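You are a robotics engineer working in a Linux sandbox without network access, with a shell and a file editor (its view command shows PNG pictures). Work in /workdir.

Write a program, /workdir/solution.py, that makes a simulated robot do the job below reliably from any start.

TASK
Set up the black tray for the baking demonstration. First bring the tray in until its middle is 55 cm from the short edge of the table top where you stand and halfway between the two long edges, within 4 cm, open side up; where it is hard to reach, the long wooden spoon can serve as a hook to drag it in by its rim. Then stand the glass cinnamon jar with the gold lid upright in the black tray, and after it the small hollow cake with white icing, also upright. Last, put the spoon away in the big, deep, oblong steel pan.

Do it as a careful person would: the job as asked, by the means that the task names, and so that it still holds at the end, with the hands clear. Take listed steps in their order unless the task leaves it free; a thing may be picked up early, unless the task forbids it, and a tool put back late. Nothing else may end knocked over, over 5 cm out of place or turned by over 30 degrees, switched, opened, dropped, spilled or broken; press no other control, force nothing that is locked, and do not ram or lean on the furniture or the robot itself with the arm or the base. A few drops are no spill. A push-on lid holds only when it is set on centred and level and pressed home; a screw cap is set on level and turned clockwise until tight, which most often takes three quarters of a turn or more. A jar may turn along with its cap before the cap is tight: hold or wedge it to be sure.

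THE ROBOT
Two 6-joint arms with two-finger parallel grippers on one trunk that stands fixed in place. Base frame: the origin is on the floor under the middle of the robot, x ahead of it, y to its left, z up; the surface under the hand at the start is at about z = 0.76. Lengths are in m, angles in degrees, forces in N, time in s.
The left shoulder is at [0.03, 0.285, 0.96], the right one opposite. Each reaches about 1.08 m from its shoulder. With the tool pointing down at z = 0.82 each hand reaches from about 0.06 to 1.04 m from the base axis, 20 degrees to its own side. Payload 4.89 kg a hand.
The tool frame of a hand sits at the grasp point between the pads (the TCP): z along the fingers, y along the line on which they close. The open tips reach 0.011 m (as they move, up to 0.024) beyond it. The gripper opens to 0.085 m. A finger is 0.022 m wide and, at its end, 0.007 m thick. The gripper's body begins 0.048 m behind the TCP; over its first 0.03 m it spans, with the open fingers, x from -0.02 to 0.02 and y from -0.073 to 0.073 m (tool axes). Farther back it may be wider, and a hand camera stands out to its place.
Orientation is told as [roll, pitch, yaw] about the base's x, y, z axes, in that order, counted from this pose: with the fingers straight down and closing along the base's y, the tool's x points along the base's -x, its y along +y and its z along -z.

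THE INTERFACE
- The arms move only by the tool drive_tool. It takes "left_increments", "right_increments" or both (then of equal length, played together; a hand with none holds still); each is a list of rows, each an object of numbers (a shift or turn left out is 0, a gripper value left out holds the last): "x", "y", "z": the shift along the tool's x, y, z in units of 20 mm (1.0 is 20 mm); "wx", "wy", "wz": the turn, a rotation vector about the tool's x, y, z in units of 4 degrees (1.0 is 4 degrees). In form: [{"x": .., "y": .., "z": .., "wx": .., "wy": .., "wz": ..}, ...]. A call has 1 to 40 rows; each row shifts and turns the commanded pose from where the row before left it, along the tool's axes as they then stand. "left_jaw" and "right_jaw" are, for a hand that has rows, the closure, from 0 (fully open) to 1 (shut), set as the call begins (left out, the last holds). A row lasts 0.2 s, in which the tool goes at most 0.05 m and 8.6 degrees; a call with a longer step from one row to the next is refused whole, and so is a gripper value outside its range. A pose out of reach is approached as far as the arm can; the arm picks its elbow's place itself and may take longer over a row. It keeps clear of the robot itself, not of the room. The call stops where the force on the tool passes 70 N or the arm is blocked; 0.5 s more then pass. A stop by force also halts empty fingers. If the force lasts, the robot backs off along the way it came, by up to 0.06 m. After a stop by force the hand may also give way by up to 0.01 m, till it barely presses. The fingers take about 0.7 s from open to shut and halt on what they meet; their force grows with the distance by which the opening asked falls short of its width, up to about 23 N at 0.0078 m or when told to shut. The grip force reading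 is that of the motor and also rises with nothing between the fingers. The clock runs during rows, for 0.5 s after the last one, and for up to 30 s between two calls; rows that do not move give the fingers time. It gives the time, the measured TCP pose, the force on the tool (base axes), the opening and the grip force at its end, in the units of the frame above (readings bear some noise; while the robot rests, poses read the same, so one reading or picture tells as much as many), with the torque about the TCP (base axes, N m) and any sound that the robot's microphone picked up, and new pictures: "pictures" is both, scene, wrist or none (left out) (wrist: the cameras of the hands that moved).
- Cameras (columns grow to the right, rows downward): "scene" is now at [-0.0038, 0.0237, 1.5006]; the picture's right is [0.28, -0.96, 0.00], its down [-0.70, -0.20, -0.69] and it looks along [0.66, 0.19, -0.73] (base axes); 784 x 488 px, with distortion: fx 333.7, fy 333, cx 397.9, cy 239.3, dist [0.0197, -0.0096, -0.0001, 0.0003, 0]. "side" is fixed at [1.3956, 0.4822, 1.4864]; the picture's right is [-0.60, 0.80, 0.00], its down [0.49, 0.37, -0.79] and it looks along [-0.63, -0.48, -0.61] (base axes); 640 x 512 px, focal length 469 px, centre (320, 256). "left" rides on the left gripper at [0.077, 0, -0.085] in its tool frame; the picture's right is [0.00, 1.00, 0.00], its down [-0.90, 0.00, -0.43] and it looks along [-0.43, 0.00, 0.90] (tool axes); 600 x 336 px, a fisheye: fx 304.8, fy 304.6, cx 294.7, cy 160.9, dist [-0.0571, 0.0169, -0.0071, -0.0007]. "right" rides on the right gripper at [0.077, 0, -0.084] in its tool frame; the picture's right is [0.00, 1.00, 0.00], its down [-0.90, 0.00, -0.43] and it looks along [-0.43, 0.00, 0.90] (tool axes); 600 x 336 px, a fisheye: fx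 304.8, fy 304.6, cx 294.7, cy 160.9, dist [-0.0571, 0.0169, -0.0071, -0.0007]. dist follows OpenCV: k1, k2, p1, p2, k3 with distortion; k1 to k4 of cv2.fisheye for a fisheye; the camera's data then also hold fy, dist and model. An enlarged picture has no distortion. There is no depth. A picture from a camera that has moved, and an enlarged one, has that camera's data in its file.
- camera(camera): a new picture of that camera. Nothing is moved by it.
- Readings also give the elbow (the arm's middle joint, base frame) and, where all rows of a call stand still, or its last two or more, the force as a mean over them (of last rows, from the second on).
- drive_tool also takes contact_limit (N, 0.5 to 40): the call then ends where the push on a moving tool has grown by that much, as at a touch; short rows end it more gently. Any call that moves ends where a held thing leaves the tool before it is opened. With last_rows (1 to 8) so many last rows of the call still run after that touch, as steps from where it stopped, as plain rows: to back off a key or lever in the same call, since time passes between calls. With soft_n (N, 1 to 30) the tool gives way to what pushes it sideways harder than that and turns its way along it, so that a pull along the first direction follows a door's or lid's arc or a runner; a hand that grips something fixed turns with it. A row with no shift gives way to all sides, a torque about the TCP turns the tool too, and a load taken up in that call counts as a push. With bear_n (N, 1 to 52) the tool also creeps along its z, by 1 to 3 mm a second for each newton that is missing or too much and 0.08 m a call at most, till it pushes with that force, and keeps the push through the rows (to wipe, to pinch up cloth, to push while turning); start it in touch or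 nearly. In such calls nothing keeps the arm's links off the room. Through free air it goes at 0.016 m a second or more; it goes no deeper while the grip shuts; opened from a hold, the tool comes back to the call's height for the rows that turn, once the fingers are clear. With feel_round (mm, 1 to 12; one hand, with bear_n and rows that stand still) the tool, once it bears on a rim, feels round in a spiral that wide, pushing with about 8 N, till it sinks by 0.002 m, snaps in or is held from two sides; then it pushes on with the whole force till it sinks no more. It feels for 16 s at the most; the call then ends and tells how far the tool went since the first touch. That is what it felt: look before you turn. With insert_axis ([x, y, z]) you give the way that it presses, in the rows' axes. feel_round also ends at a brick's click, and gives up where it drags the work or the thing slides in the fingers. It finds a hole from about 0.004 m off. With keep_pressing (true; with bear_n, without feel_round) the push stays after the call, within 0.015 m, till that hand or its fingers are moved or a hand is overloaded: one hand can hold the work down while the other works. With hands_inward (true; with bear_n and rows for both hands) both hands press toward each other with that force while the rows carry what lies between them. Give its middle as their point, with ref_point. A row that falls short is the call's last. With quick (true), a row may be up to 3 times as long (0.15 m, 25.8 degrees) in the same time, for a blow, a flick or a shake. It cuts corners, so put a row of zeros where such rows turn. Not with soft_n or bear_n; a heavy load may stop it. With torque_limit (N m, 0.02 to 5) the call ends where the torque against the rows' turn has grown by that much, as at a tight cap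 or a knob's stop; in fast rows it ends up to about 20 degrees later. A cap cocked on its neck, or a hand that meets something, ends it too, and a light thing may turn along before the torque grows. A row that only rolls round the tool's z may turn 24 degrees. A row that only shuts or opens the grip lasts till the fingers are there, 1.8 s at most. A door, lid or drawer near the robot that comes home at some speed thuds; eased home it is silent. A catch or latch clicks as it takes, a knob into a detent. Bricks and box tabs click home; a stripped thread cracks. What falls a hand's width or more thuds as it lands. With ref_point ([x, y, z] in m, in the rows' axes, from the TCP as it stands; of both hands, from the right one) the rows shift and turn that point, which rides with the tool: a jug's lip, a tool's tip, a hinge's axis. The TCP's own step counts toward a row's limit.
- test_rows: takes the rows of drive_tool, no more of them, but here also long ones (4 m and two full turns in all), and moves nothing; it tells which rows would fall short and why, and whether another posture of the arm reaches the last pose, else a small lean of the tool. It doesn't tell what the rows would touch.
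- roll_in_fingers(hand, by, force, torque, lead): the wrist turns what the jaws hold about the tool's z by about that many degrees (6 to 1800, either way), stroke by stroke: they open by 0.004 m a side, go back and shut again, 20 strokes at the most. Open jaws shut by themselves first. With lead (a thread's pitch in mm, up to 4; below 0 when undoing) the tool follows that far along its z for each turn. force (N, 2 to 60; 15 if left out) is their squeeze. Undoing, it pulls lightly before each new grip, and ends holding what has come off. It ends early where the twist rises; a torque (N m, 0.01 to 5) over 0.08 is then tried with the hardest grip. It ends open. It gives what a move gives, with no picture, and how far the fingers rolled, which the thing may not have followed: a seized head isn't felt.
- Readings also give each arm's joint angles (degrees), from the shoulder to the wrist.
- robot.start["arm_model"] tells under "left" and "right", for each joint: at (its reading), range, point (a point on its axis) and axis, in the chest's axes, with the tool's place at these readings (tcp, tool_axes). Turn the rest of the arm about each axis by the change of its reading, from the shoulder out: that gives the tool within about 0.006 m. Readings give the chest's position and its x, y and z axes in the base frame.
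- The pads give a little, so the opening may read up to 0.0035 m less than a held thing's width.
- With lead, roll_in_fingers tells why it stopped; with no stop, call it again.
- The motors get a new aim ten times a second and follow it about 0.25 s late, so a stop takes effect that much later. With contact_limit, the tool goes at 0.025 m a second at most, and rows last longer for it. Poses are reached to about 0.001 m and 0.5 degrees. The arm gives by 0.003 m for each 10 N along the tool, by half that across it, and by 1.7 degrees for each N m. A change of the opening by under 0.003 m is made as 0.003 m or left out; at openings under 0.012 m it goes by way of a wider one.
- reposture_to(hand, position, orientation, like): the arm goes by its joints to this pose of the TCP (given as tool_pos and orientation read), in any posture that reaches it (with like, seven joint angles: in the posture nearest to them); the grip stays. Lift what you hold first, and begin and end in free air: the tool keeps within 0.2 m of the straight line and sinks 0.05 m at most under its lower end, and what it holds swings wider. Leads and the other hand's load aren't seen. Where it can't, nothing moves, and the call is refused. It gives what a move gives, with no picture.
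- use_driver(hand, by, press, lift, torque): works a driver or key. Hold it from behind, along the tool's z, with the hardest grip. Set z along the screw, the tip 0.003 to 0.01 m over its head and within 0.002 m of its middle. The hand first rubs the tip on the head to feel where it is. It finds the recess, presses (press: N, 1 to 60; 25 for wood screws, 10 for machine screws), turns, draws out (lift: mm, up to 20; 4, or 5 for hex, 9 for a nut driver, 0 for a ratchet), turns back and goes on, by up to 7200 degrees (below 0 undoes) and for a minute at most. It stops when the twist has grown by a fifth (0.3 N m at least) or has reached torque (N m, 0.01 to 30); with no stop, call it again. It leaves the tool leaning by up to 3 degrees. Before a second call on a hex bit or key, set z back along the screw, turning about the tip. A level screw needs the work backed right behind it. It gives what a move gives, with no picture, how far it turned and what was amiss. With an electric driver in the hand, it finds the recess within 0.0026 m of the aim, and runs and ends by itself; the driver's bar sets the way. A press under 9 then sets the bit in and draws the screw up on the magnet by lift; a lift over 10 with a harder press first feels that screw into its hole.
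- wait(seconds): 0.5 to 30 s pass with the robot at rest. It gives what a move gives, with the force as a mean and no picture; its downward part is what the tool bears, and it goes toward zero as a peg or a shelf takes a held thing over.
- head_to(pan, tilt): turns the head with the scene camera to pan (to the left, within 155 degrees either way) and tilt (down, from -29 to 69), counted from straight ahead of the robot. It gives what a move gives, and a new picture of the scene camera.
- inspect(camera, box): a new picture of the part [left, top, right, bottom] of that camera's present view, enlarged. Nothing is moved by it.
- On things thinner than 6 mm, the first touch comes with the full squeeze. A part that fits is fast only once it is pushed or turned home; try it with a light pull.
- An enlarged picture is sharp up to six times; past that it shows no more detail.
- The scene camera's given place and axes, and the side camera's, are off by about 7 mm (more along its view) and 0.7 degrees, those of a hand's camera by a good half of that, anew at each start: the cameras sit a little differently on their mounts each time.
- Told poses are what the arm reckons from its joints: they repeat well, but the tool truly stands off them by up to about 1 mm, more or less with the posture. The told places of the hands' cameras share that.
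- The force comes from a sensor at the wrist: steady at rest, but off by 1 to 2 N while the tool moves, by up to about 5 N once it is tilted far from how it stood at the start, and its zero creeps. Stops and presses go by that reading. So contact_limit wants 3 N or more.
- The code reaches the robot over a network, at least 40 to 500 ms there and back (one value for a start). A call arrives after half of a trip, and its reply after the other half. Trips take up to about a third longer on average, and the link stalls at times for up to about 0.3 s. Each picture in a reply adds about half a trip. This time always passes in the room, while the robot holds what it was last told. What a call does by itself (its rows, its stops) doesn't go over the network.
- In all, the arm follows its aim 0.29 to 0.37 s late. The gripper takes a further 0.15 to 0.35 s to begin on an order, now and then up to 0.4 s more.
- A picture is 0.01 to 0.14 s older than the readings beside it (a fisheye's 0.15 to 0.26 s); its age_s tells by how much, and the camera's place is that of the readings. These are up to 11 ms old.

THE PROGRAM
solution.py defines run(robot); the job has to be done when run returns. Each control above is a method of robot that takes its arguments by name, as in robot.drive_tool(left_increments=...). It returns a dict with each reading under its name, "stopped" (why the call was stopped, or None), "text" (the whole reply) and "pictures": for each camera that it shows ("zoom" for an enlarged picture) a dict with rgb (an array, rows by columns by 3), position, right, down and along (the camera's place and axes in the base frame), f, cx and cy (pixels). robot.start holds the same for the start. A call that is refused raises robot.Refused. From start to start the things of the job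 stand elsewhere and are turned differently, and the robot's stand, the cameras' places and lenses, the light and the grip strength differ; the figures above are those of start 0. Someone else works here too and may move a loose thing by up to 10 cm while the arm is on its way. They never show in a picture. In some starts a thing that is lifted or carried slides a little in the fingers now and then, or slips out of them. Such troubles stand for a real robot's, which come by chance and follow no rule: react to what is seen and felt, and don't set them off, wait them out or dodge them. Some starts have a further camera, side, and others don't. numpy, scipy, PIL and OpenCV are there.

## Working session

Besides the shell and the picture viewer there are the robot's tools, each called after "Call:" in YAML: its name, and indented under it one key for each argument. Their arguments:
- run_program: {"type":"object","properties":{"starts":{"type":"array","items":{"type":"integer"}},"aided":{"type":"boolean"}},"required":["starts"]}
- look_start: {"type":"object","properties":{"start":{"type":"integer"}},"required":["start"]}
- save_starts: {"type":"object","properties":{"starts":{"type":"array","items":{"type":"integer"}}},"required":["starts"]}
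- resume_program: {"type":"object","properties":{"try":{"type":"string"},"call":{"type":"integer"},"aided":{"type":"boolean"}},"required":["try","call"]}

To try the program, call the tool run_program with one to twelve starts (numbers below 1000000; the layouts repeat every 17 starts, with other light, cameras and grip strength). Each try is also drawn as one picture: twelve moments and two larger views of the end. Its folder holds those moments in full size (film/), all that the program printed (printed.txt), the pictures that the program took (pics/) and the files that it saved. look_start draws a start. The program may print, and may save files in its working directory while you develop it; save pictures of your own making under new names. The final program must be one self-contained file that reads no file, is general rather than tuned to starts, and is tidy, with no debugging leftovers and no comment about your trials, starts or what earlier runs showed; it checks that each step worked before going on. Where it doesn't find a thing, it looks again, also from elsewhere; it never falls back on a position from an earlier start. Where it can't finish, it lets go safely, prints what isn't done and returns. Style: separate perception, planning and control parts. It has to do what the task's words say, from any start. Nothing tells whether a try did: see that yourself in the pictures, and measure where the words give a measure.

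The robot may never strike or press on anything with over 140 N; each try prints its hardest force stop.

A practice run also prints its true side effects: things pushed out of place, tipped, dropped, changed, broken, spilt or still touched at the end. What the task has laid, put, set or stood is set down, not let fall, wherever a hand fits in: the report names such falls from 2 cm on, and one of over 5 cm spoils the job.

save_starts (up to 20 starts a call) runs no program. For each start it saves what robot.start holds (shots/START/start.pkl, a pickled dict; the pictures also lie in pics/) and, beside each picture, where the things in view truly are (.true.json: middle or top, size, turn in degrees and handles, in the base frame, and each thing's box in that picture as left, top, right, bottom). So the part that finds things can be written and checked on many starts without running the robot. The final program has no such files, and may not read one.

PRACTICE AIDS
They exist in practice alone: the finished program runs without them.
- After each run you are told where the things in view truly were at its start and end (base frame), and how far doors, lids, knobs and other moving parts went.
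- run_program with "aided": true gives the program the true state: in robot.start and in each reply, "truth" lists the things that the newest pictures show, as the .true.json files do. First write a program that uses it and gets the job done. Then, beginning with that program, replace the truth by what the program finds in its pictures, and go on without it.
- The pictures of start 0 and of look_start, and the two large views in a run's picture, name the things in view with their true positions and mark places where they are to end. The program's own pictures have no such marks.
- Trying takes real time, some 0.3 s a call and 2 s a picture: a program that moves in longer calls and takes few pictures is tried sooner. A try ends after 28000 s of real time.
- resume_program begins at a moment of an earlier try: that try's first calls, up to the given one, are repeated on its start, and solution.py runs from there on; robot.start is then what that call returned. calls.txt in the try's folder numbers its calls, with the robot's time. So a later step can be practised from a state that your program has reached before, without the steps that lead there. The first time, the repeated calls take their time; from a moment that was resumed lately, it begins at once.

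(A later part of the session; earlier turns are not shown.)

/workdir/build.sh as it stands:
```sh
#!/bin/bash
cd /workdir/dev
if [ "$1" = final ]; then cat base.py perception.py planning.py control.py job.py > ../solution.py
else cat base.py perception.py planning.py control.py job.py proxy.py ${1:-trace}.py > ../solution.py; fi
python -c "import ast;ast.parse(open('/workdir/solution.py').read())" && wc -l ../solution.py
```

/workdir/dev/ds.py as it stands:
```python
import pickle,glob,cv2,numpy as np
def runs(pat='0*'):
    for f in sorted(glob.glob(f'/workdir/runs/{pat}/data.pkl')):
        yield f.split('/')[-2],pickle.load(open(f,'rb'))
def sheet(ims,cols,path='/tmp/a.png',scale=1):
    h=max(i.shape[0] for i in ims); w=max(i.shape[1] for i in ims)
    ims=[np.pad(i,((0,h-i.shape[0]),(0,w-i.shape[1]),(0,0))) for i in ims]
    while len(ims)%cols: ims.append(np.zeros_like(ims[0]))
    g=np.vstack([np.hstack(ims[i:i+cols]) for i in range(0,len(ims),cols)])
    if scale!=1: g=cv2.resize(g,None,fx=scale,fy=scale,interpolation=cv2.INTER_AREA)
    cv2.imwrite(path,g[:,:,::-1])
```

```bash
cd /workdir; cat dev/control.py dev/job.py
```

```text
# ======================================================================================
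# Control
# ======================================================================================

FINGERS_DOWN = np.diag([-1.0, 1.0, -1.0])
ROW_SHIFT, ROW_TURN, ROW_TIME, MOST_ROWS = 0.02, 4.0, 0.2, 40
BRISK, STEADY, DRAG, GENTLE, CREEP = 0.20, 0.12, 0.06, 0.025, 0.008     # speeds in m/s


class Trouble(Exception):
    """Something went otherwise than planned; the step may be tried again."""


class Hand:
    """One arm with its gripper and camera."""

    def __init__(self, robot, side):
        self.robot, self.side = robot, side
        self.arm = Arm(side, robot.start)
        self.reading = robot.start

    @property
    def pose(self):
        turn = Rotation.from_euler("xyz", self.reading[self.side + "_orientation"], degrees=True)
        return make_pose(self.reading[self.side + "_tool_pos"], turn.as_matrix() @ FINGERS_DOWN)

    @property
    def opening(self):
        return self.reading[self.side + "_gripper_width"]

    @property
    def squeeze(self):
        return self.reading[self.side + "_grasp_force"]

    def _drive(self, rows, opening=None, **options):
        if opening is not None:
            options[self.side + "_jaw"] = float(np.clip(1 - opening / OPEN, 0, 1))
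        try:
            self.reading = self.robot.drive_tool(**{self.side + "_increments": rows}, **options)
        except self.robot.Refused as refusal:
            raise Trouble(f"the robot refused a move: {refusal}") from refusal
        return self.reading["stopped"]

    def _rows(self, path, speed):
        """Rows that run from the present pose along the path, easing in and out."""
        path = np.concatenate([self.pose[None], path])
        turn_speed = np.radians(38.0 if speed >= BRISK else 28.0)
        times = [max(np.linalg.norm(place_of(b) - place_of(a)) / speed,
                     np.linalg.norm(turn_between(a, b)) / turn_speed, 1e-6) for a, b in zip(path, path[1:])]
        times = np.concatenate([[0], np.cumsum(times)])
        shares = np.concatenate([[0.5], np.ones(int(times[-1] / ROW_TIME)), [0.5]])
        rows, last = [], path[0]
        for index in np.interp(np.cumsum(shares) / shares.sum() * times[-1], times, np.arange(len(path))):
            i = min(int(index), len(path) - 2)
            pose = between(path[i], path[i + 1], [index - i])[0]
            shift = last[:3, :3].T @ (place_of(pose) - place_of(last)) / ROW_SHIFT
            turn = np.degrees(turn_between(last, pose)) / ROW_TURN
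            rows.append(dict(zip(("x", "y", "z", "wx", "wy", "wz"), map(float, (*shift, *turn)))))
            last = pose
        return rows

    def follow(self, path, speed=STEADY, opening=None, **options):
        """Moves through the poses; returns why the robot stopped early, or None."""
        rows = self._rows(np.reshape(path, (-1, 4, 4)), speed)
        for first in range(0, len(rows), MOST_ROWS):
            stopped = self._drive(rows[first:first + MOST_ROWS], opening, **options)
            if stopped:
                return stopped
        return None

    def go(self, path, speed=STEADY, opening=None):
        """A move that is expected to meet nothing."""
        stopped = self.follow(path, speed, opening)
        miss = np.linalg.norm(place_of(self.pose) - place_of(np.reshape(path, (-1, 4, 4))[-1]))
        if stopped or miss > 0.015:
            raise Trouble(f"the {self.side} hand didn't get there: {stopped or 'out of reach'}")

    def feel(self, goal, speed=GENTLE, force=4.0):
        """Moves towards the goal till it touches something; returns the way that is left."""
        self.follow(goal, speed, contact_limit=force)
        return np.linalg.norm(place_of(self.pose) - place_of(goal))

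    def travel(self, goal, things, opening=None):
        for leg in self.arm.free_way(self.pose, goal, things, max(self.opening, opening or 0)):
            self.go(leg, BRISK, opening)

    def set_opening(self, opening):
        if self._drive([{}], opening):      # a light touch can end the call before the fingers are there
            self._drive([{}], opening)

    def pause(self, rows):
        self._drive([{}] * rows)

    def take_picture(self):
        self._drive([{}], pictures="wrist")
        return self.reading["pictures"][self.side]


class Load:
    """A jar, cake or spoon in a hand."""

    GRIP_WIDTHS = {"jar": (0.045, 0.07), "spoon": (0.005, 0.05)}
    CAKE_OPENINGS = (0.064, 0.057, 0.0535, 0.05, 0.0468, 0.0436, 0.0404)
    CAKE_FORCE = 2.0        # a step more adds under 3 N, which stays below the force that dents it

    def __init__(self, hand, name, pose):
        self.hand, self.name = hand, name
        self.held = inverse(hand.pose) @ pose
        self.held[1, 3] = 0.0           # the fingers bring it to their middle
        self.openings = list(self.CAKE_OPENINGS)

    @property
    def pose(self):
        return self.hand.pose @ self.held

    def is_held(self):
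        """Whether the thing is between the fingers. A slack grip on the cake is tightened to find out."""
        for _ in range(2):
            if self.hand.squeeze < (self.CAKE_FORCE if self.name == "cake" else 8.0):
                self.hand.pause(4)      # the fingers may still be on their way
        if self.name != "cake":
            least, most = self.GRIP_WIDTHS[self.name]
            return least < self.hand.opening < most and self.hand.squeeze > 1.0
        while self.hand.squeeze < self.CAKE_FORCE and self.openings:
            self.hand.set_opening(self.openings.pop(0))
        return self.hand.squeeze > 0.5

    def grasp(self):
        for _ in range(4 if self.name == "cake" else 1):
            self.hand.set_opening(self.openings.pop(0) if self.name == "cake" else 0.0)
        if not self.is_held():
            raise Trouble(f"the fingers didn't get hold of the {self.name}")

    def _move(self, poses, speed=STEADY, **options):
        """Takes the thing through the poses, or till it touches something if a contact_limit is given."""
        path = np.reshape(poses, (-1, 4, 4)) @ inverse(self.held)
        for _ in range(4):
            stopped = self.hand.follow(path, speed, **options)
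            if not self.is_held():
                raise Trouble(f"the {self.name} slipped out of the fingers")
            if not stopped or (options and "left the tool" not in stopped):
                return
            if "left the tool" not in stopped:
                break
            nearest = np.argmin(np.linalg.norm(place_of(path) - place_of(self.hand.pose), axis=1))
            path = path[min(nearest + 1, len(path) - 1):]
        raise Trouble(f"the {self.name} couldn't be carried on: {stopped}")

    def carry(self, target, things):
        """Lifts the thing and brings it over the target."""
        up, across, _ = carry_legs(self.name, self.pose, target, without(things, self.name))
        self._move(up[1:])
        self._move(across[1:])

    def note_slide(self, picture):
        """Measures how far the spoon has slid along its handle."""
        seen = find([picture], LOOKS[self.name], self.pose, (0.03, 0.002), 2)
        if seen.score > LOOKS[self.name].sure:
            self.held = self.held @ level_pose((inverse(self.pose) @ seen.pose)[0, 3], 0.0, 0.0)

    def set_down(self, spot):
        """Lowers the thing until it is felt to stand."""
        self._move(shifted(spot, (self.pose[2, 3] - spot[2, 3]) * UP), DRAG)
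        self._move(shifted(spot, 0.015 * UP), GENTLE, contact_limit=4.0)
        if self.pose[2, 3] - spot[2, 3] > 0.04:
            raise Trouble(f"something is in the way of the {self.name}")
        self._move(shifted(spot, -0.003 * UP), CREEP, contact_limit=3.0)

    def put_back(self, origin, things):
        """Sets the thing down where it came from or, failing that, on whatever is under it."""
        try:
            self.carry(origin, things)
            self.set_down(origin)
        except Trouble:
            if self.is_held():
                self.hand.feel(shifted(self.hand.pose, (TABLE_Z - self.pose[2, 3]) * UP), force=3.0)


# ======================================================================================
# The job
# ======================================================================================

VIEW_DISTANCES = {"tray": 0.37, "pan": 0.34, "spoon": 0.31, "tub": 0.33, "jar": 0.28, "cake": 0.28}
# along and across the table, the camera's distance, and the hand's heading counted from the table's length
SURVEY_VIEWS = ((0.26, 0.14, 0.35, -75), (0.12, 0.0, 0.45, 0), (0.42, 0.0, 0.47, 0), (0.30, -0.02, 0.33, 75))
RETREATS = {"tray": 0.06, "jar": 0.085, "cake": 0.085, "spoon": 0.13}
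HOMES = {"jar": "tray", "cake": "tray", "spoon": "pan"}
TRAY_TOLERANCE = 0.018
MOST_DEEDS = 14             # tries of all steps together

Step = namedtuple("Step", "words is_done do")


class Scene:
    """Knows where the table and the things are, and moves head and hands to see them."""

    def __init__(self, robot):
        self.robot = robot
        self.hands = [Hand(robot, side) for side in ("left", "right")]
        self.mounts = {hand.side: np.eye(4) for hand in self.hands}
        self.table, self.overview, self.head_pan, self.things = None, None, 0.0, {}

    def on_table(self, along, across=0.0):
        return self.table @ level_pose(along, across, 0.0)

    def park(self, but=None):
        for hand in self.hands:
            if hand is not but and gap(hand.pose, hand.arm.rest_pose()) > 0.01:
                hand.travel(hand.arm.rest_pose(), self.things, OPEN)

    def head_picture(self):
        self.park()
        return Picture(self.robot.head_to(pan=self.head_pan, tilt=50.0)["pictures"]["scene"])

    def hand_picture(self, hand):
        picture = Picture(hand.take_picture(), self.mounts[hand.side])
        picture.hide_fingers(hand.pose, hand.opening)
        return picture

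    def view(self, target, distance, hands, heading=None):
        """A picture of a point, by whichever of the hands sees it best; None if it is beyond them."""
        merit, pose, hand = max(((*plan_view(hand.arm, target, self.things, hand.pose, distance, heading), hand)
                                 for hand in hands), key=lambda view: view[0])
        if not np.isfinite(merit):
            return None
        self.park(but=hand)
        hand.travel(pose, self.things, OPEN)
        return self.hand_picture(hand)

    def find_table(self):
        """The table from the head camera: its pose lies in the middle of the near edge, x along it."""
        for self.head_pan in (0.0, 35.0, -35.0):
            self.overview = self.head_picture()
            seen = find([self.overview], LOOKS["table"], level_pose(0.35, 0.0), (0.3, 0.5), 80)
            if seen.score > LOOKS["table"].sure and seen.share > 0.8:
                self.table = seen.pose
                return
        raise Trouble("the table wasn't found")

    def survey(self):
        """Each hand looks at the table from several sides, to learn how its camera sits; returns the pictures."""
        pictures = []
        for hand in self.hands:
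            views = [self.view(place_of(self.on_table(along, across)), distance, [hand], yaw_of(self.table) + turn)
                     for along, across, distance, turn in SURVEY_VIEWS]
            views = [picture for picture in views if picture]
            self.mounts[hand.side] = find_mount(views, self.table)
            for picture in views:
                picture.pose = picture.told_pose @ self.mounts[hand.side]
            pictures += views
        return pictures

    def measure_table(self, pictures):
        """The table's edges from the hand cameras, which are more exact than the head's."""
        for picture, (name, pose) in product(pictures, self.things.items()):
            picture.hide_thing(name, pose)
        seen = find(pictures, LOOKS["table"]._replace(step=0.006), self.table, 0.04, 3)
        if seen.score < LOOKS["table"].sure:
            raise Trouble("the table's edges weren't found")
        self.table = seen.pose

    def settled(self, name, pose):
        """The pose at the height of whatever is under it."""
        under = [holder for holder in ("tray", "pan") if name in HOMES and self.holds(holder, place_of(pose))]
        return level_pose(*place_of(pose)[:2], TABLE_Z + sum(SHAPES[holder].floor for holder in under), yaw_of(pose))

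    def holds(self, holder, points):
        if holder not in self.things:
            return False
        local = apply(inverse(self.things[holder]), np.reshape(points, (-1, 3)))
        return bool((outline_distance(SHAPES[holder], local[:, :2]) < 0).all())

    def guesses(self, name):
        """Places to look for a thing, the likeliest first."""
        def from_head():
            return find([self.overview], LOOKS[name], self.on_table(0.55), (0.55, SIDE)).pose

        yield self.things[name] if name in self.things else from_head()
        self.overview = self.head_picture()
        yield from_head()
        for along, across in product((0.15, 0.42, 0.69, 0.96), (-0.16, 0.16)):
            yield self.on_table(along, across)

    def locate(self, name, effort=None):
        """Finds a thing with a hand camera, from right above it as far as the arms allow."""
        for guess in islice(self.guesses(name), effort):
            for _ in range(3):
                guess = self.settled(name, guess)
                picture = self.view(middle_of(name, guess), VIEW_DISTANCES[name], self.hands)
                seen = picture and find([picture], LOOKS[name], guess, 0.17)
                if not seen or seen.score < 0.8 * LOOKS[name].sure or seen.share < 0.4:
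                    break
                if gap(seen.pose, guess) < 0.05 and seen.score > LOOKS[name].sure:
                    self.things[name] = self.settled(name, seen.pose)
                    return self.things[name]
                guess = seen.pose
        raise Trouble(f"the {name} wasn't found")

    def confirm(self, name, picture):
        """Checks in a close picture that a thing is still where it was, and brings its pose up to date."""
        known, look = self.things[name], LOOKS[name]
        for other, pose in without(self.things, name).items():
            if other in HOMES and self.holds(name, place_of(pose)):
                picture.hide_thing(other, pose)
        there, nearby = find([picture], look, known, 0.0, 0), find([picture], look, known, 0.12, 15)
        moved = nearby.score > look.sure and nearby.score * nearby.share > there.score * there.share + 0.08
        if moved or (there.share > 0.15 and there.score < 0.05):
            raise Trouble(f"the {name} isn't where it was")
        if name != "tray" and there.score > look.sure:      # of the tray too little shows from close by
            self.things[name] = there.pose


class Job:
    def __init__(self, robot):
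        self.scene = Scene(robot)
        self.things, self.hands = self.scene.things, self.scene.hands
        self.steps = [Step("bring the tray in", self.tray_is_in, self.bring_tray_in)] + [
            Step(f"put the {name} in the {home}", partial(self.is_home, name), partial(self.put_home, name))
            for name, home in HOMES.items()]
        self.left_to_do = self.steps
        self.blocked = []           # grips that the fingers couldn't get to

    def get_ready(self):
        self.scene.find_table()
        pictures = self.scene.survey()
        with suppress(Trouble):
            self.scene.locate("tub", effort=1)      # it only matters as something to keep clear of
        for name in ("pan", "spoon", "jar", "cake"):
            self.scene.locate(name)
        self.scene.measure_table(pictures)

    def choose(self, what, planner, *task):
        """The better of the two hands' plans, and that hand; the other one is put out of the way."""
        plan = best_of(planner(hand.arm, self.things, self.blocked, *task) for hand in self.hands)
        if plan is None:
            raise Trouble(f"neither hand can {what}")
        hand = next(hand for hand in self.hands if hand.side == plan.side)
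        self.scene.park(but=hand)
        return plan, hand

    def reach(self, hand, name, grip):
        """Brings the open fingers round a thing, looking twice on the way whether it is still there."""
        offset = place_of(grip) - place_of(self.things[name])
        hand.travel(backed(grip, APPROACH), self.things, OPENINGS[name])
        try:
            for distance in (0.055, 0.0):
                self.scene.confirm(name, self.scene.hand_picture(hand))
                grip = make_pose(place_of(self.things[name]) + offset, grip[:3, :3])
                if distance:
                    hand.go(backed(grip, distance))
            if hand.feel(grip, force=5.0) > 0.005:
                self.blocked.append(grip)
                raise Trouble(f"the fingers touched something on their way to the {name}")
        except Trouble:
            hand.follow(backed(grip, APPROACH))
            raise

    def let_go(self, hand, name):
        hand.set_opening(OPENINGS[name])
        risen = shifted(hand.pose, 0.015 * UP)
        hand.follow([risen, backed(risen, RETREATS[name])])

    # ---- the tray ----

    def tray_is_in(self):
        return gap(self.scene.locate("tray"), self.scene.on_table(TRAY_GOAL)) < TRAY_TOLERANCE

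    def bring_tray_in(self):
        goal = place_of(self.scene.on_table(TRAY_GOAL))
        riders = [name for name in HOMES if self.scene.holds("tray", place_of(self.things[name]))]
        plan, hand = self.choose("draw the tray in", plan_drag, goal, riders)
        tray = self.things["tray"]
        self.reach(hand, "tray", plan.grip)
        try:
            hand.set_opening(0.0)
            if not 0.001 < hand.opening < 0.012:
                raise Trouble("the fingers didn't get hold of the tray's rim")
            path, start = drag_path(hand.pose, tray, plan.target), hand.pose
            hand.follow(np.concatenate([shifted(path, 0.003 * UP), path[-1:]]), DRAG)
            for name in riders + ["tray"]:
                self.things[name] = self.scene.settled(name, hand.pose @ inverse(start) @ self.things[name])
        finally:
            self.let_go(hand, "tray")

    # ---- jar, cake and spoon ----

    def is_home(self, name):
        if HOMES[name] != "tray":       # the tray has just been looked at
            self.scene.locate(HOMES[name])
        return self.scene.holds(HOMES[name], place_of(self.scene.locate(name)))

    def spots(self, name):
        return pan_spots(self.things["pan"]) if name == "spoon" else tray_spots(self.things["tray"])

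    def put_home(self, name):
        plan, hand = self.choose(f"put the {name} in the {HOMES[name]}", plan_transfer, name, self.spots(name))
        self.reach(hand, name, plan.grip)
        origin = self.things[name]
        load = Load(hand, name, origin)
        try:
            load.grasp()
            spot = self.carry_over(load, plan.target)
            load.set_down(spot)
        except Trouble:
            if load.is_held():
                load.put_back(origin, self.things)
            raise
        finally:
            self.things[name] = self.scene.settled(name, load.pose)
            self.let_go(hand, name)

    def carry_over(self, load, spot):
        """Carries the load to above its spot, and looks whether its home is still there; returns the spot."""
        home = HOMES[load.name]
        in_home = inverse(self.things[home]) @ spot
        load.carry(spot, self.things)
        picture = self.scene.hand_picture(load.hand)
        if load.name == "spoon":
            load.note_slide(picture)
        picture.hide_thing(load.name, load.pose)
        self.scene.confirm(home, picture)
        return self.things[home] @ in_home

    # ---- the whole ----

    def next_step(self):
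        """Looks at each step's outcome in turn; returns the first step that isn't done, or None."""
        for i, step in enumerate(self.steps):
            if not step.is_done():
                self.left_to_do = self.steps[i:]
                return step
        self.left_to_do = []
        return None

    def carry_out(self):
        self.get_ready()
        for _ in range(MOST_DEEDS):
            try:
                step = self.next_step()
                if step is None:
                    return
                step.do()
            except Trouble as trouble:
                print(f"Trouble: {trouble}. Looking again.")
        if self.next_step():
            raise Trouble("too many tries went wrong")


def run(robot):
    job = Job(robot)
    try:
        job.carry_out()
        print("The tray is in, jar and cake stand in it, and the spoon lies in the pan.")
    except (Trouble, robot.Refused) as trouble:
        print(f"Giving up: {trouble}. Not done: {'; '.join(step.words for step in job.left_to_do)}.")
    with suppress(Trouble, robot.Refused):
        job.scene.park()
```

```bash
cd /workdir; ./build.sh; cat dev/proxy.py dev/trace.py; cat dev/h.py; cat /tmp/v.py; ls runs
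```

```text
1291 ../solution.py

class Proxy:
    """Development only: logs every call."""
    def __init__(s,robot):
        s._r=robot; s.start=robot.start; s.Refused=robot.Refused; s.f=open('log.txt','w'); s.n=0; s.last=robot.start; s.pics=0; s.truth={t['name']:t for t in robot.start.get('truth') or []}
    def __getattr__(s,name):
        fn=getattr(s._r,name)
        def call(**k):
            rep=fn(**k); s.n+=1; s.last=rep
            s.pics+=len(rep.get('pictures') or {})
            for t in rep.get('truth') or []:
                o=s.truth.get(t['name']); s.truth[t['name']]=t
                if o and 'centre' in t and np.linalg.norm(np.subtract(o['centre'],t['centre']))>0.003: print('      truth',t['name'],o['centre'],'->',t['centre'],'yaw',o['yaw'],t['yaw'],'tilt',t['tilt'],file=s.f)
            side='left' if 'left_increments' in k else 'right' if 'right_increments' in k else None
            args={a:(len(b) if 'incr' in a else round(b,3) if isinstance(b,float) else b) for a,b in k.items()}
            txt=f"  [{s.n}] {name} {args} t={rep.get('t')}"
            if side: txt+=f" p={rep[side+'_tool_pos']} w={rep[side+'_gripper_width']} g={rep[side+'_grasp_force']} F={rep[side+'_force']}"
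            if rep.get('stopped'): txt+=' STOP '+rep['stopped'][:90]
            extra=[l for l in rep['text'].split('\n') if not l.startswith(('left','right','t:','chest','head','stopped')) and name=='drive_tool']
            print(txt.replace("_increments","").replace("'",""),*extra,file=s.f,flush=True)
            return rep
        return call


# ---- development only ----
import builtins, functools, pickle, time
np.set_printoptions(suppress=True,precision=4,linewidth=200)
_NAMES={'black tray':'tray','sealed cinnamon jar':'jar','mini iced cake':'cake','wooden spoon':'spoon','deep steel pan':'pan','lidded tub':'tub'}
_run,_find,_mount=run,find,find_mount
def run(robot):
    robot=Proxy(robot); log=functools.partial(builtins.print,file=robot.f,flush=True)
    def both(*a,**k):
        builtins.print(*a,**k)
        if not k: log('PRINT',*a)
    def truth():
        return {_NAMES[t['name']]:t for t in robot.truth.values() if t['name'] in _NAMES}
    def find(pictures,look,around,reach,turn=180.0):
        t=time.process_time(); r=_find(pictures,look,around,reach,turn); name=[k for k,v in LOOKS.items() if v.edges is look.edges][0]
        T=truth().get(name); e=''
        if T: e=f" err {1000*(r.pose[0,3]-T['centre'][0]):.0f},{1000*(r.pose[1,3]-T['centre'][1]):.0f} yaw {wrap(yaw_of(r.pose)-T['yaw'],look.period or 1):.0f}"
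        tb=robot.truth.get('skirted table top')
        if name=='table' and tb:
            yaw=wrap(tb['yaw']+180); E=inverse(level_pose(*(np.array(tb['top'])-direction(yaw)*0.348)[:2],0.76,yaw))@r.pose@level_pose(0.55,0,0); e=f" goalerr {1000*E[0,3]:.0f},{1000*E[1,3]:.0f} yaw {yaw_of(E):.1f}"
        log(f"FIND {name} #{robot.n} reach {reach} at {place_of(r.pose)} yaw {yaw_of(r.pose):.1f} moved {1000*gap(r.pose,around):.0f} score {r.score:.2f} share {r.share:.2f}{e} cpu {time.process_time()-t:.1f}")
        return r
    def find_mount(p,t):
        M=_mount(p,t); log('MOUNT',M[:3,3]*1000,Rotation.from_matrix(M[:3,:3]).as_rotvec(degrees=True)); return M
    shots=[]; _hp,_head=Scene.hand_picture,Scene.head_picture
    def keep(cam,tool=None,opening=None,mount=np.eye(4)):
        import inspect
        shots.append(dict(call=robot.n,cam=cam,pic={k:v for k,v in robot.last['pictures'][cam].items() if k!='rgb'},tool=tool,opening=opening,mount=mount,truth=dict(robot.truth),tag=[f.function for f in inspect.stack()[2:5]]))
    def hp(s,hand):
        P=_hp(s,hand); keep(hand.side,hand.pose,hand.opening,s.mounts[hand.side]); return P
    def head(s,*a):
        P=_head(s,*a); keep('scene'); return P
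    Scene.hand_picture,Scene.head_picture=hp,head
    globals().update(print=both,find=find,find_mount=find_mount)
    try: _run(robot)
    finally: pickle.dump(shots,open('shots.pkl','wb'))
import sys,pickle,glob,time
sys.path.insert(0,'/workdir/dev')
from ds import *
def load_code(*parts):
    g={}
    src=''.join(open(f'/workdir/dev/{p}.py').read() for p in parts)
    open('/tmp/_code.py','w').write(src)
    exec(compile(src,'/tmp/_code.py','exec'),g); return g
NAMES={'black tray':'tray','sealed cinnamon jar':'jar','mini iced cake':'cake','wooden spoon':'spoon','deep steel pan':'pan','lidded tub':'tub'}
LONG={v:k for k,v in NAMES.items()}
np.set_printoptions(suppress=True,precision=4,linewidth=200)
import os
def true_pose(G,x,n):
    t=x['truth'].get(LONG[n])
    if t is None: return None
    return G['level_pose'](t['centre'][0],t['centre'][1],0.76 if n in('pan','tub') else t['centre'][2]-G['SHAPES'][n].height/2,t['yaw'])
def mounts_of(G,n,d):
    f=f'/workdir/runs/{n}/mounts.pkl'
    if os.path.exists(f): return pickle.load(open(f,'rb'))
    M={'scene':np.eye(4)}
    for side in('left','right'):
        Ps=[]
        for x in d['data']:
            if x['tag']=='survey' and x['cam']==side:
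                P=G['Picture'](x['pic']); P.hide_fingers(*x['hands'][side]); Ps.append(P)
        M[side]=G['find_mount'](Ps,d['table'])
    pickle.dump(M,open(f,'wb')); return M
def pictures(G,pat='0*',sel=lambda x:True):
    for n,d in runs(pat):
        M=mounts_of(G,n,d)
        first={}
        for x in d['data'][::-1]: first.update(x['truth'])
        for x in d['data']: x['truth']={**first,**x['truth']}
        for i,x in enumerate(d['data']):
            if sel(x):
                P=G['Picture'](x['pic'],M[x['cam']])
                if x['cam']!='scene': P.hide_fingers(*x['hands'][x['cam']])
                yield f'{n[4:]}:{i}',d,x,P

def draw(G,P,look,pose,im,col=(0,255,0)):
    for e in look.edges:
        for uv in P.pixels(G['apply'](pose,e.points[::12])):
            if abs(uv).max()<2000: cv2.circle(im,(int(round(uv[0])),int(round(uv[1]))),0,col,-1)
def err(G,T,P,period):
    e=G['inverse'](T)@P; return e[0,3]*1000,e[1,3]*1000,G['wrap'](G['yaw_of'](e),period) if period else 0

def shots(G,pat,sel=lambda x:True):
    """pictures of traced runs: yields (name, x, Picture)"""
    for f in sorted(glob.glob(f'/workdir/runs/{pat}/shots.pkl')):
        D=os.path.dirname(f); S=pickle.load(open(f,'rb'))
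        files=[p for p in sorted(glob.glob(D+'/pics/*.png'),key=lambda p:int(os.path.basename(p).split('_')[0])) if not os.path.basename(p).startswith('000')]
        first={}
        for x in S[::-1]: first.update(x['truth'])
        for x,p in zip(S,files):
            assert x['cam'] in os.path.basename(p),(p,x['call'])
            x['truth']={**first,**x['truth']}; x['file']=p
            if sel(x):
                x['pic']['rgb']=cv2.imread(p)[:,:,::-1].copy()
                P=G['Picture'](x['pic'],x['mount'])
                if x['cam']!='scene': P.hide_fingers(x['tool'],x['opening'])
                yield f"{D.split('start')[-1]}#{x['call']}",x,P
import sys; sys.path.insert(0,'/workdir/dev')
from h import *
G=load_code('base','perception','planning'); globals().update(G)
ims=[]
for a in sys.argv[2:]:
    run,calls=a.split(':'); calls=[int(c) for c in calls.split(',')]
    for n,x,P in shots(G,run,lambda x:x['call'] in calls):
        im=x['pic']['rgb'].copy(); cv2.putText(im,n,(5,20),0,0.6,(0,255,0),1); ims.append(im)
sheet(ims,int(sys.argv[1])); print(len(ims))
002_start0
003_start0
004_start1
004_start3
004_start5
005_start0
005_start3
005_start5
006_start5
007_start3
008_start24
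008_start25
008_start27
008_start29
008_start31
008_start33
010_start40
010_start41
011_start43
011_start44
011_start45
011_start46
011_start47
011_start48
011_start49
011_start50
012_start44
012_start48
012_start51
012_start52
012_start53
012_start54
012_start55
012_start56
012_start57
012_start58
012_start59
012_start60
```

Call:
run_program:
  starts: [55,52,61,62,63,64,65,66,67,68,69,70]
  aided: true

```text
start 55: the program ran to its end; ended at 351 s after 142 calls; force stops 0; side effects: none; picture: runs/013_start55/film.png
truly, at the start (base frame, m): black tray middle [0.981, 0.142, 0.791], turned 178.0 degrees; skirted table top top [1.195, 0.1, 0.76], turned 180.0 degrees; sealed cinnamon jar middle [0.77, -0.117, 0.809], turned -160.0 degrees; mini iced cake middle [0.871, -0.196, 0.803], turned 150.0 degrees; wooden spoon middle [0.628, 0.25, 0.768], turned -90.0 degrees; deep steel pan middle [0.45, -0.03, 0.814], turned -90.0 degrees; lidded tub lid middle [0.535, 0.35, 0.824], turned -175.0 degrees; lidded tub middle [0.535, 0.35, 0.793], turned -175.0 degrees; steel tray middle [0.45, -0.03, 0.78], turned -90.0 degrees
truly, at the end (base frame, m): black tray middle [0.848, 0.098, 0.791], turned 178.0 degrees; skirted table top top [1.195, 0.1, 0.76], turned 180.0 degrees; sealed cinnamon jar middle [0.782, 0.099, 0.813], turned -140.0 degrees; mini iced cake middle [0.904, 0.057, 0.808], turned -150.0 degrees; wooden spoon middle [0.449, -0.03, 0.776], turned -125.0 degrees; deep steel pan middle [0.45, -0.03, 0.814], turned -90.0 degrees; lidded tub lid middle [0.535, 0.35, 0.824], turned -175.0 degrees; lidded tub middle [0.535, 0.35, 0.793], turned -175.0 degrees
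Trouble: the jar slipped out of the fingers. Looking again.
The tray is in, jar and cake stand in it, and the spoon lies in the pan.

start 52: the program ran to its end; ended at 363 s after 143 calls; force stops 0; side effects: mini c broken; picture: runs/013_start52/film.png
truly, at the start (base frame, m): black tray middle [1.029, 0.128, 0.791], turned -4.0 degrees; skirted table top top [1.145, 0.1, 0.76], turned 180.0 degrees; sealed cinnamon jar middle [0.658, -0.14, 0.807], turned -50.0 degrees; mini iced cake middle [1.065, -0.177, 0.802], turned -143.0 degrees; wooden spoon middle [0.578, 0.25, 0.768], turned -90.0 degrees; deep steel pan middle [0.4, -0.03, 0.814], turned -90.0 degrees; lidded tub lid middle [0.485, 0.35, 0.824], turned -175.0 degrees; lidded tub middle [0.485, 0.35, 0.793], turned -175.0 degrees; steel tray middle [0.4, -0.03, 0.78], turned -90.0 degrees
truly, at the end (base frame, m): black tray middle [0.793, 0.101, 0.791], turned -4.0 degrees; skirted table top top [1.145, 0.1, 0.76], turned 180.0 degrees; sealed cinnamon jar middle [0.731, 0.104, 0.813], turned -24.0 degrees; mini iced cake middle [0.852, 0.096, 0.808], turned -94.0 degrees; wooden spoon middle [0.399, -0.03, 0.776], turned -125.0 degrees; deep steel pan middle [0.4, -0.03, 0.814], turned -90.0 degrees; lidded tub lid middle [0.485, 0.35, 0.824], turned -175.0 degrees; lidded tub middle [0.485, 0.35, 0.793], turned -175.0 degrees
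Trouble: the jar slipped out of the fingers. Looking again.
The tray is in, jar and cake stand in it, and the spoon lies in the pan.

start 61: the program ran to its end; ended at 265 s after 121 calls; force stops 0; side effects: none; picture: runs/013_start61/film.png
truly, at the start (base frame, m): black tray middle [0.996, 0.02, 0.791], turned -169.0 degrees; skirted table top top [1.145, 0.0, 0.76], turned 180.0 degrees; sealed cinnamon jar middle [0.8, -0.237, 0.809], turned 163.0 degrees; mini iced cake middle [1.068, -0.289, 0.802], turned -59.0 degrees; wooden spoon middle [0.578, 0.15, 0.768], turned -90.0 degrees; deep steel pan middle [0.4, -0.13, 0.814], turned -90.0 degrees; lidded tub lid middle [0.485, 0.25, 0.824], turned -175.0 degrees; steel tray middle [0.4, -0.13, 0.78], turned -90.0 degrees; lidded tub middle [0.485, 0.25, 0.793], turned -175.0 degrees
truly, at the end (base frame, m): black tray middle [0.792, -0.002, 0.791], turned -169.0 degrees; skirted table top top [1.145, 0.0, 0.76], turned 180.0 degrees; sealed cinnamon jar middle [0.73, -0.014, 0.813], turned 173.0 degrees; mini iced cake middle [0.871, 0.012, 0.808], turned -24.0 degrees; wooden spoon middle [0.4, -0.129, 0.776], turned -125.0 degrees; deep steel pan middle [0.399, -0.13, 0.814], turned -90.0 degrees; lidded tub lid middle [0.485, 0.25, 0.824], turned -175.0 degrees; lidded tub middle [0.485, 0.25, 0.793], turned -175.0 degrees
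The tray is in, jar and cake stand in it, and the spoon lies in the pan.

start 62: the program ran to its end; ended at 336 s after 149 calls; force stops 0; side effects: none; picture: runs/013_start62/film.png
truly, at the start (base frame, m): black tray middle [1.005, 0.149, 0.791], turned -175.0 degrees; skirted table top top [1.145, 0.1, 0.76], turned -180.0 degrees; sealed cinnamon jar middle [0.589, -0.191, 0.807], turned 115.0 degrees; mini iced cake middle [0.898, -0.204, 0.802], turned -101.0 degrees; wooden spoon middle [0.578, 0.25, 0.768], turned -90.0 degrees; deep steel pan middle [0.4, -0.03, 0.814], turned -90.0 degrees; lidded tub lid middle [0.485, 0.35, 0.824], turned -175.0 degrees; lidded tub middle [0.485, 0.35, 0.793], turned -175.0 degrees; steel tray middle [0.4, -0.03, 0.78], turned -90.0 degrees
truly, at the end (base frame, m): black tray middle [0.793, 0.102, 0.791], turned -175.0 degrees; skirted table top top [1.145, 0.1, 0.76], turned -180.0 degrees; sealed cinnamon jar middle [0.727, 0.087, 0.813], turned 153.0 degrees; mini iced cake middle [0.851, 0.105, 0.808], turned -51.0 degrees; wooden spoon middle [0.399, -0.028, 0.776], turned -125.0 degrees; deep steel pan middle [0.4, -0.03, 0.814], turned -90.0 degrees; lidded tub lid middle [0.485, 0.35, 0.824], turned -175.0 degrees; lidded tub middle [0.485, 0.35, 0.793], turned -175.0 degrees
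Trouble: the jar isn't where it was. Looking again.
Trouble: the jar slipped out of the fingers. Looking again.
The tray is in, jar and cake stand in it, and the spoon lies in the pan.

start 63: the program ran to its end; ended at 861 s after 392 calls; force stops 0; side effects: mini c tipped; mini c broken; mini c was dropped, not set down; mini iced cake was let fall 13 cm into its place; picture: runs/013_start63/film.png
truly, at the start (base frame, m): black tray middle [0.964, -0.058, 0.791], turned 96.0 degrees; skirted table top top [1.195, -0.05, 0.76], turned 180.0 degrees; sealed cinnamon jar middle [0.693, -0.3, 0.807], turned 163.0 degrees; mini iced cake middle [1.099, -0.351, 0.802], turned -20.0 degrees; wooden spoon middle [0.628, 0.1, 0.768], turned -90.0 degrees; deep steel pan middle [0.45, -0.18, 0.814], turned -90.0 degrees; lidded tub lid middle [0.535, 0.2, 0.824], turned -175.0 degrees; lidded tub middle [0.535, 0.2, 0.793], turned -175.0 degrees
truly, at the end (base frame, m): black tray middle [0.843, -0.05, 0.791], turned 97.0 degrees; skirted table top top [1.195, -0.05, 0.76], turned 180.0 degrees; sealed cinnamon jar middle [0.849, -0.109, 0.813], turned 140.0 degrees; mini iced cake middle [1.177, -0.343, 0.788], turned -87.0 degrees; wooden spoon middle [0.628, 0.1, 0.768], turned -90.0 degrees; deep steel pan middle [0.45, -0.18, 0.814], turned -90.0 degrees; lidded tub lid middle [0.535, 0.2, 0.824], turned -175.0 degrees
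Trouble: the cake slipped out of the fingers. Looking again.
Trouble: the cake slipped out of the fingers. Looking again.
Trouble: the cake wasn't found. Looking again.
Trouble: the cake wasn't found. Looking again.
Trouble: the cake wasn't found. Looking again.
Trouble: the cake wasn't found. Looking again.
Trouble: the cake wasn't found. Looking again.
Trouble: the cake wasn't found. Looking again.
Trouble: the cake wasn't found. Looking again.
Trouble: the cake wasn't found. Looking again.
Trouble: the cake wasn't found. Looking again.
Trouble: the cake wasn't found. Looking again.
Giving up: the cake wasn't found. Not done: put the cake in the tray; put the spoon in the pan.

start 64: the program ran to its end; ended at 300 s after 123 calls; force stops 0; side effects: none; picture: runs/013_start64/film.png
truly, at the start (base frame, m): black tray middle [0.871, 0.178, 0.791], turned -86.0 degrees; skirted table top top [1.145, 0.1, 0.76], turned -180.0 degrees; sealed cinnamon jar middle [0.624, -0.126, 0.807], turned 169.0 degrees; mini iced cake middle [0.832, -0.193, 0.802], turned 155.0 degrees; wooden spoon middle [0.578, 0.25, 0.768], turned -90.0 degrees; deep steel pan middle [0.4, -0.03, 0.814], turned -90.0 degrees; lidded tub lid middle [0.485, 0.35, 0.824], turned -175.0 degrees; lidded tub middle [0.485, 0.35, 0.793], turned -175.0 degrees; steel tray middle [0.4, -0.03, 0.78], turned -90.0 degrees
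truly, at the end (base frame, m): black tray middle [0.793, 0.1, 0.791], turned -86.0 degrees; skirted table top top [1.145, 0.1, 0.76], turned -180.0 degrees; sealed cinnamon jar middle [0.796, 0.038, 0.813], turned 173.0 degrees; mini iced cake middle [0.787, 0.16, 0.808], turned -173.0 degrees; wooden spoon middle [0.399, -0.03, 0.776], turned -125.0 degrees; deep steel pan middle [0.4, -0.03, 0.814], turned -90.0 degrees; lidded tub lid middle [0.485, 0.35, 0.824], turned -175.0 degrees; lidded tub middle [0.485, 0.35, 0.793], turned -175.0 degrees
The tray is in, jar and cake stand in it, and the spoon lies in the pan.

start 65: the program ran to its end; ended at 367 s after 143 calls; force stops 0; side effects: none; picture: runs/013_start65/film.png
truly, at the start (base frame, m): black tray middle [1.037, -0.261, 0.791], turned 93.0 degrees; skirted table top top [1.163, -0.456, 0.76], turned 135.0 degrees; sealed cinnamon jar middle [0.576, -0.272, 0.807], turned -47.0 degrees; mini iced cake middle [1.025, -0.593, 0.802], turned -70.0 degrees; wooden spoon middle [0.868, 0.051, 0.768], turned -135.0 degrees; deep steel pan middle [0.544, -0.021, 0.814], turned -135.0 degrees; steel tray middle [0.544, -0.021, 0.78], turned -135.0 degrees
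truly, at the end (base frame, m): black tray middle [0.916, -0.206, 0.791], turned 63.0 degrees; skirted table top top [1.163, -0.456, 0.76], turned 135.0 degrees; sealed cinnamon jar middle [0.886, -0.261, 0.813], turned -29.0 degrees; mini iced cake middle [0.91, -0.136, 0.808], turned -77.0 degrees; wooden spoon middle [0.543, -0.021, 0.776], turned -99.0 degrees; deep steel pan middle [0.545, -0.021, 0.814], turned -135.0 degrees
Trouble: the spoon slipped out of the fingers. Looking again.
The tray is in, jar and cake stand in it, and the spoon lies in the pan.

start 66: the program ran to its end; ended at 309 s after 142 calls; force stops 0; side effects: none; picture: runs/013_start66/film.png
truly, at the start (base frame, m): black tray middle [0.865, 0.119, 0.791], turned -178.0 degrees; skirted table top top [1.145, 0.05, 0.76], turned 180.0 degrees; sealed cinnamon jar middle [0.67, -0.223, 0.807], turned 152.0 degrees; mini iced cake middle [0.949, -0.245, 0.803], turned -115.0 degrees; wooden spoon middle [0.578, 0.2, 0.768], turned -90.0 degrees; deep steel pan middle [0.4, -0.08, 0.814], turned -90.0 degrees; lidded tub lid middle [0.485, 0.3, 0.824], turned -175.0 degrees; lidded tub middle [0.485, 0.3, 0.793], turned -175.0 degrees; steel tray middle [0.4, -0.08, 0.78], turned -90.0 degrees
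truly, at the end (base frame, m): black tray middle [0.794, 0.049, 0.791], turned -177.0 degrees; skirted table top top [1.145, 0.05, 0.76], turned 180.0 degrees; sealed cinnamon jar middle [0.853, 0.05, 0.813], turned -175.0 degrees; mini iced cake middle [0.732, 0.044, 0.808], turned -90.0 degrees; wooden spoon middle [0.4, -0.079, 0.776], turned -125.0 degrees; deep steel pan middle [0.4, -0.08, 0.814], turned -90.0 degrees; lidded tub lid middle [0.485, 0.3, 0.824], turned -175.0 degrees; lidded tub middle [0.485, 0.3, 0.793], turned -175.0 degrees
Trouble: the spoon slipped out of the fingers. Looking again.
The tray is in, jar and cake stand in it, and the spoon lies in the pan.

start 67: the program ran to its end; ended at 382 s after 160 calls; force stops 0; side effects: none; picture: runs/013_start67/film.png
truly, at the start (base frame, m): black tray middle [0.989, 0.09, 0.791], turned 93.0 degrees; skirted table top top [1.145, 0.0, 0.76], turned 180.0 degrees; sealed cinnamon jar middle [0.596, -0.275, 0.807], turned 29.0 degrees; mini iced cake middle [0.926, -0.228, 0.802], turned -36.0 degrees; wooden spoon middle [0.578, 0.15, 0.768], turned -90.0 degrees; deep steel pan middle [0.4, -0.13, 0.814], turned -90.0 degrees; lidded tub lid middle [0.485, 0.25, 0.824], turned -175.0 degrees; lidded tub middle [0.485, 0.25, 0.793], turned -175.0 degrees; steel tray middle [0.4, -0.13, 0.78], turned -90.0 degrees
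truly, at the end (base frame, m): black tray middle [0.795, 0.0, 0.791], turned 93.0 degrees; skirted table top top [1.145, 0.0, 0.76], turned 180.0 degrees; sealed cinnamon jar middle [0.798, -0.061, 0.813], turned 48.0 degrees; mini iced cake middle [0.788, 0.058, 0.808], turned 2.0 degrees; wooden spoon middle [0.401, -0.13, 0.776], turned -125.0 degrees; deep steel pan middle [0.4, -0.13, 0.814], turned -90.0 degrees; lidded tub lid middle [0.485, 0.25, 0.824], turned -175.0 degrees; lidded tub middle [0.485, 0.25, 0.793], turned -175.0 degrees
Trouble: the spoon slipped out of the fingers. Looking again.
Trouble: the spoon slipped out of the fingers. Looking again.
The tray is in, jar and cake stand in it, and the spoon lies in the pan.

start 68: the program ran to its end; ended at 299 s after 120 calls; force stops 0; side effects: none; picture: runs/013_start68/film.png
truly, at the start (base frame, m): black tray middle [1.016, -0.014, 0.791], turned -156.0 degrees; skirted table top top [1.145, 0.0, 0.76], turned 180.0 degrees; sealed cinnamon jar middle [0.705, -0.294, 0.808], turned -38.0 degrees; mini iced cake middle [0.93, -0.294, 0.802], turned -152.0 degrees; wooden spoon middle [0.578, 0.15, 0.768], turned -90.0 degrees; deep steel pan middle [0.4, -0.13, 0.814], turned -90.0 degrees; lidded tub lid middle [0.485, 0.25, 0.824], turned -175.0 degrees; lidded tub middle [0.485, 0.25, 0.793], turned -175.0 degrees
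truly, at the end (base frame, m): black tray middle [0.794, -0.001, 0.791], turned -127.0 degrees; skirted table top top [1.145, 0.0, 0.76], turned 180.0 degrees; sealed cinnamon jar middle [0.759, -0.049, 0.813], turned -30.0 degrees; mini iced cake middle [0.794, 0.069, 0.808], turned -140.0 degrees; wooden spoon middle [0.399, -0.129, 0.776], turned -125.0 degrees; deep steel pan middle [0.399, -0.13, 0.814], turned -90.0 degrees; lidded tub lid middle [0.485, 0.25, 0.824], turned -175.0 degrees; lidded tub middle [0.485, 0.25, 0.793], turned -175.0 degrees
The tray is in, jar and cake stand in it, and the spoon lies in the pan.

start 69: the program ran to its end; ended at 285 s after 129 calls; force stops 0; side effects: none; picture: runs/013_start69/film.png
truly, at the start (base frame, m): black tray middle [1.029, 0.128, 0.791], turned -4.0 degrees; skirted table top top [1.145, 0.1, 0.76], turned 180.0 degrees; sealed cinnamon jar middle [0.658, -0.14, 0.807], turned -50.0 degrees; mini iced cake middle [1.065, -0.177, 0.802], turned -143.0 degrees; wooden spoon middle [0.578, 0.25, 0.768], turned -90.0 degrees; deep steel pan middle [0.4, -0.03, 0.814], turned -90.0 degrees; lidded tub lid middle [0.485, 0.35, 0.824], turned -175.0 degrees; lidded tub middle [0.485, 0.35, 0.793], turned -175.0 degrees; steel tray middle [0.4, -0.03, 0.78], turned -90.0 degrees
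truly, at the end (base frame, m): black tray middle [0.794, 0.102, 0.791], turned -4.0 degrees; skirted table top top [1.145, 0.1, 0.76], turned 180.0 degrees; sealed cinnamon jar middle [0.732, 0.105, 0.813], turned -23.0 degrees; mini iced cake middle [0.851, 0.096, 0.808], turned -88.0 degrees; wooden spoon middle [0.399, -0.03, 0.776], turned -125.0 degrees; deep steel pan middle [0.4, -0.03, 0.814], turned -90.0 degrees; lidded tub lid middle [0.485, 0.35, 0.824], turned -175.0 degrees; lidded tub middle [0.485, 0.35, 0.793], turned -175.0 degrees
The tray is in, jar and cake stand in it, and the spoon lies in the pan.

start 70: the program ran to its end; ended at 284 s after 123 calls; force stops 0; side effects: none; picture: runs/013_start70/film.png
truly, at the start (base frame, m): black tray middle [0.95, 0.09, 0.791], turned 179.0 degrees; skirted table top top [1.145, 0.0, 0.76], turned 180.0 degrees; sealed cinnamon jar middle [0.702, -0.248, 0.808], turned -179.0 degrees; mini iced cake middle [0.97, -0.23, 0.802], turned -180.0 degrees; wooden spoon middle [0.578, 0.15, 0.768], turned -90.0 degrees; deep steel pan middle [0.4, -0.13, 0.814], turned -90.0 degrees; lidded tub lid middle [0.485, 0.25, 0.824], turned -175.0 degrees; steel tray middle [0.4, -0.13, 0.78], turned -90.0 degrees; lidded tub middle [0.485, 0.25, 0.793], turned -175.0 degrees
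truly, at the end (base frame, m): black tray middle [0.794, -0.003, 0.791], turned 180.0 degrees; skirted table top top [1.145, 0.0, 0.76], turned 180.0 degrees; sealed cinnamon jar middle [0.733, -0.004, 0.813], turned -160.0 degrees; mini iced cake middle [0.853, -0.004, 0.808], turned -135.0 degrees; wooden spoon middle [0.401, -0.13, 0.776], turned -125.0 degrees; deep steel pan middle [0.4, -0.13, 0.814], turned -90.0 degrees; lidded tub lid middle [0.485, 0.25, 0.824], turned -175.0 degrees; lidded tub middle [0.485, 0.25, 0.793], turned -175.0 degrees
The tray is in, jar and cake stand in it, and the spoon lies in the pan.
```

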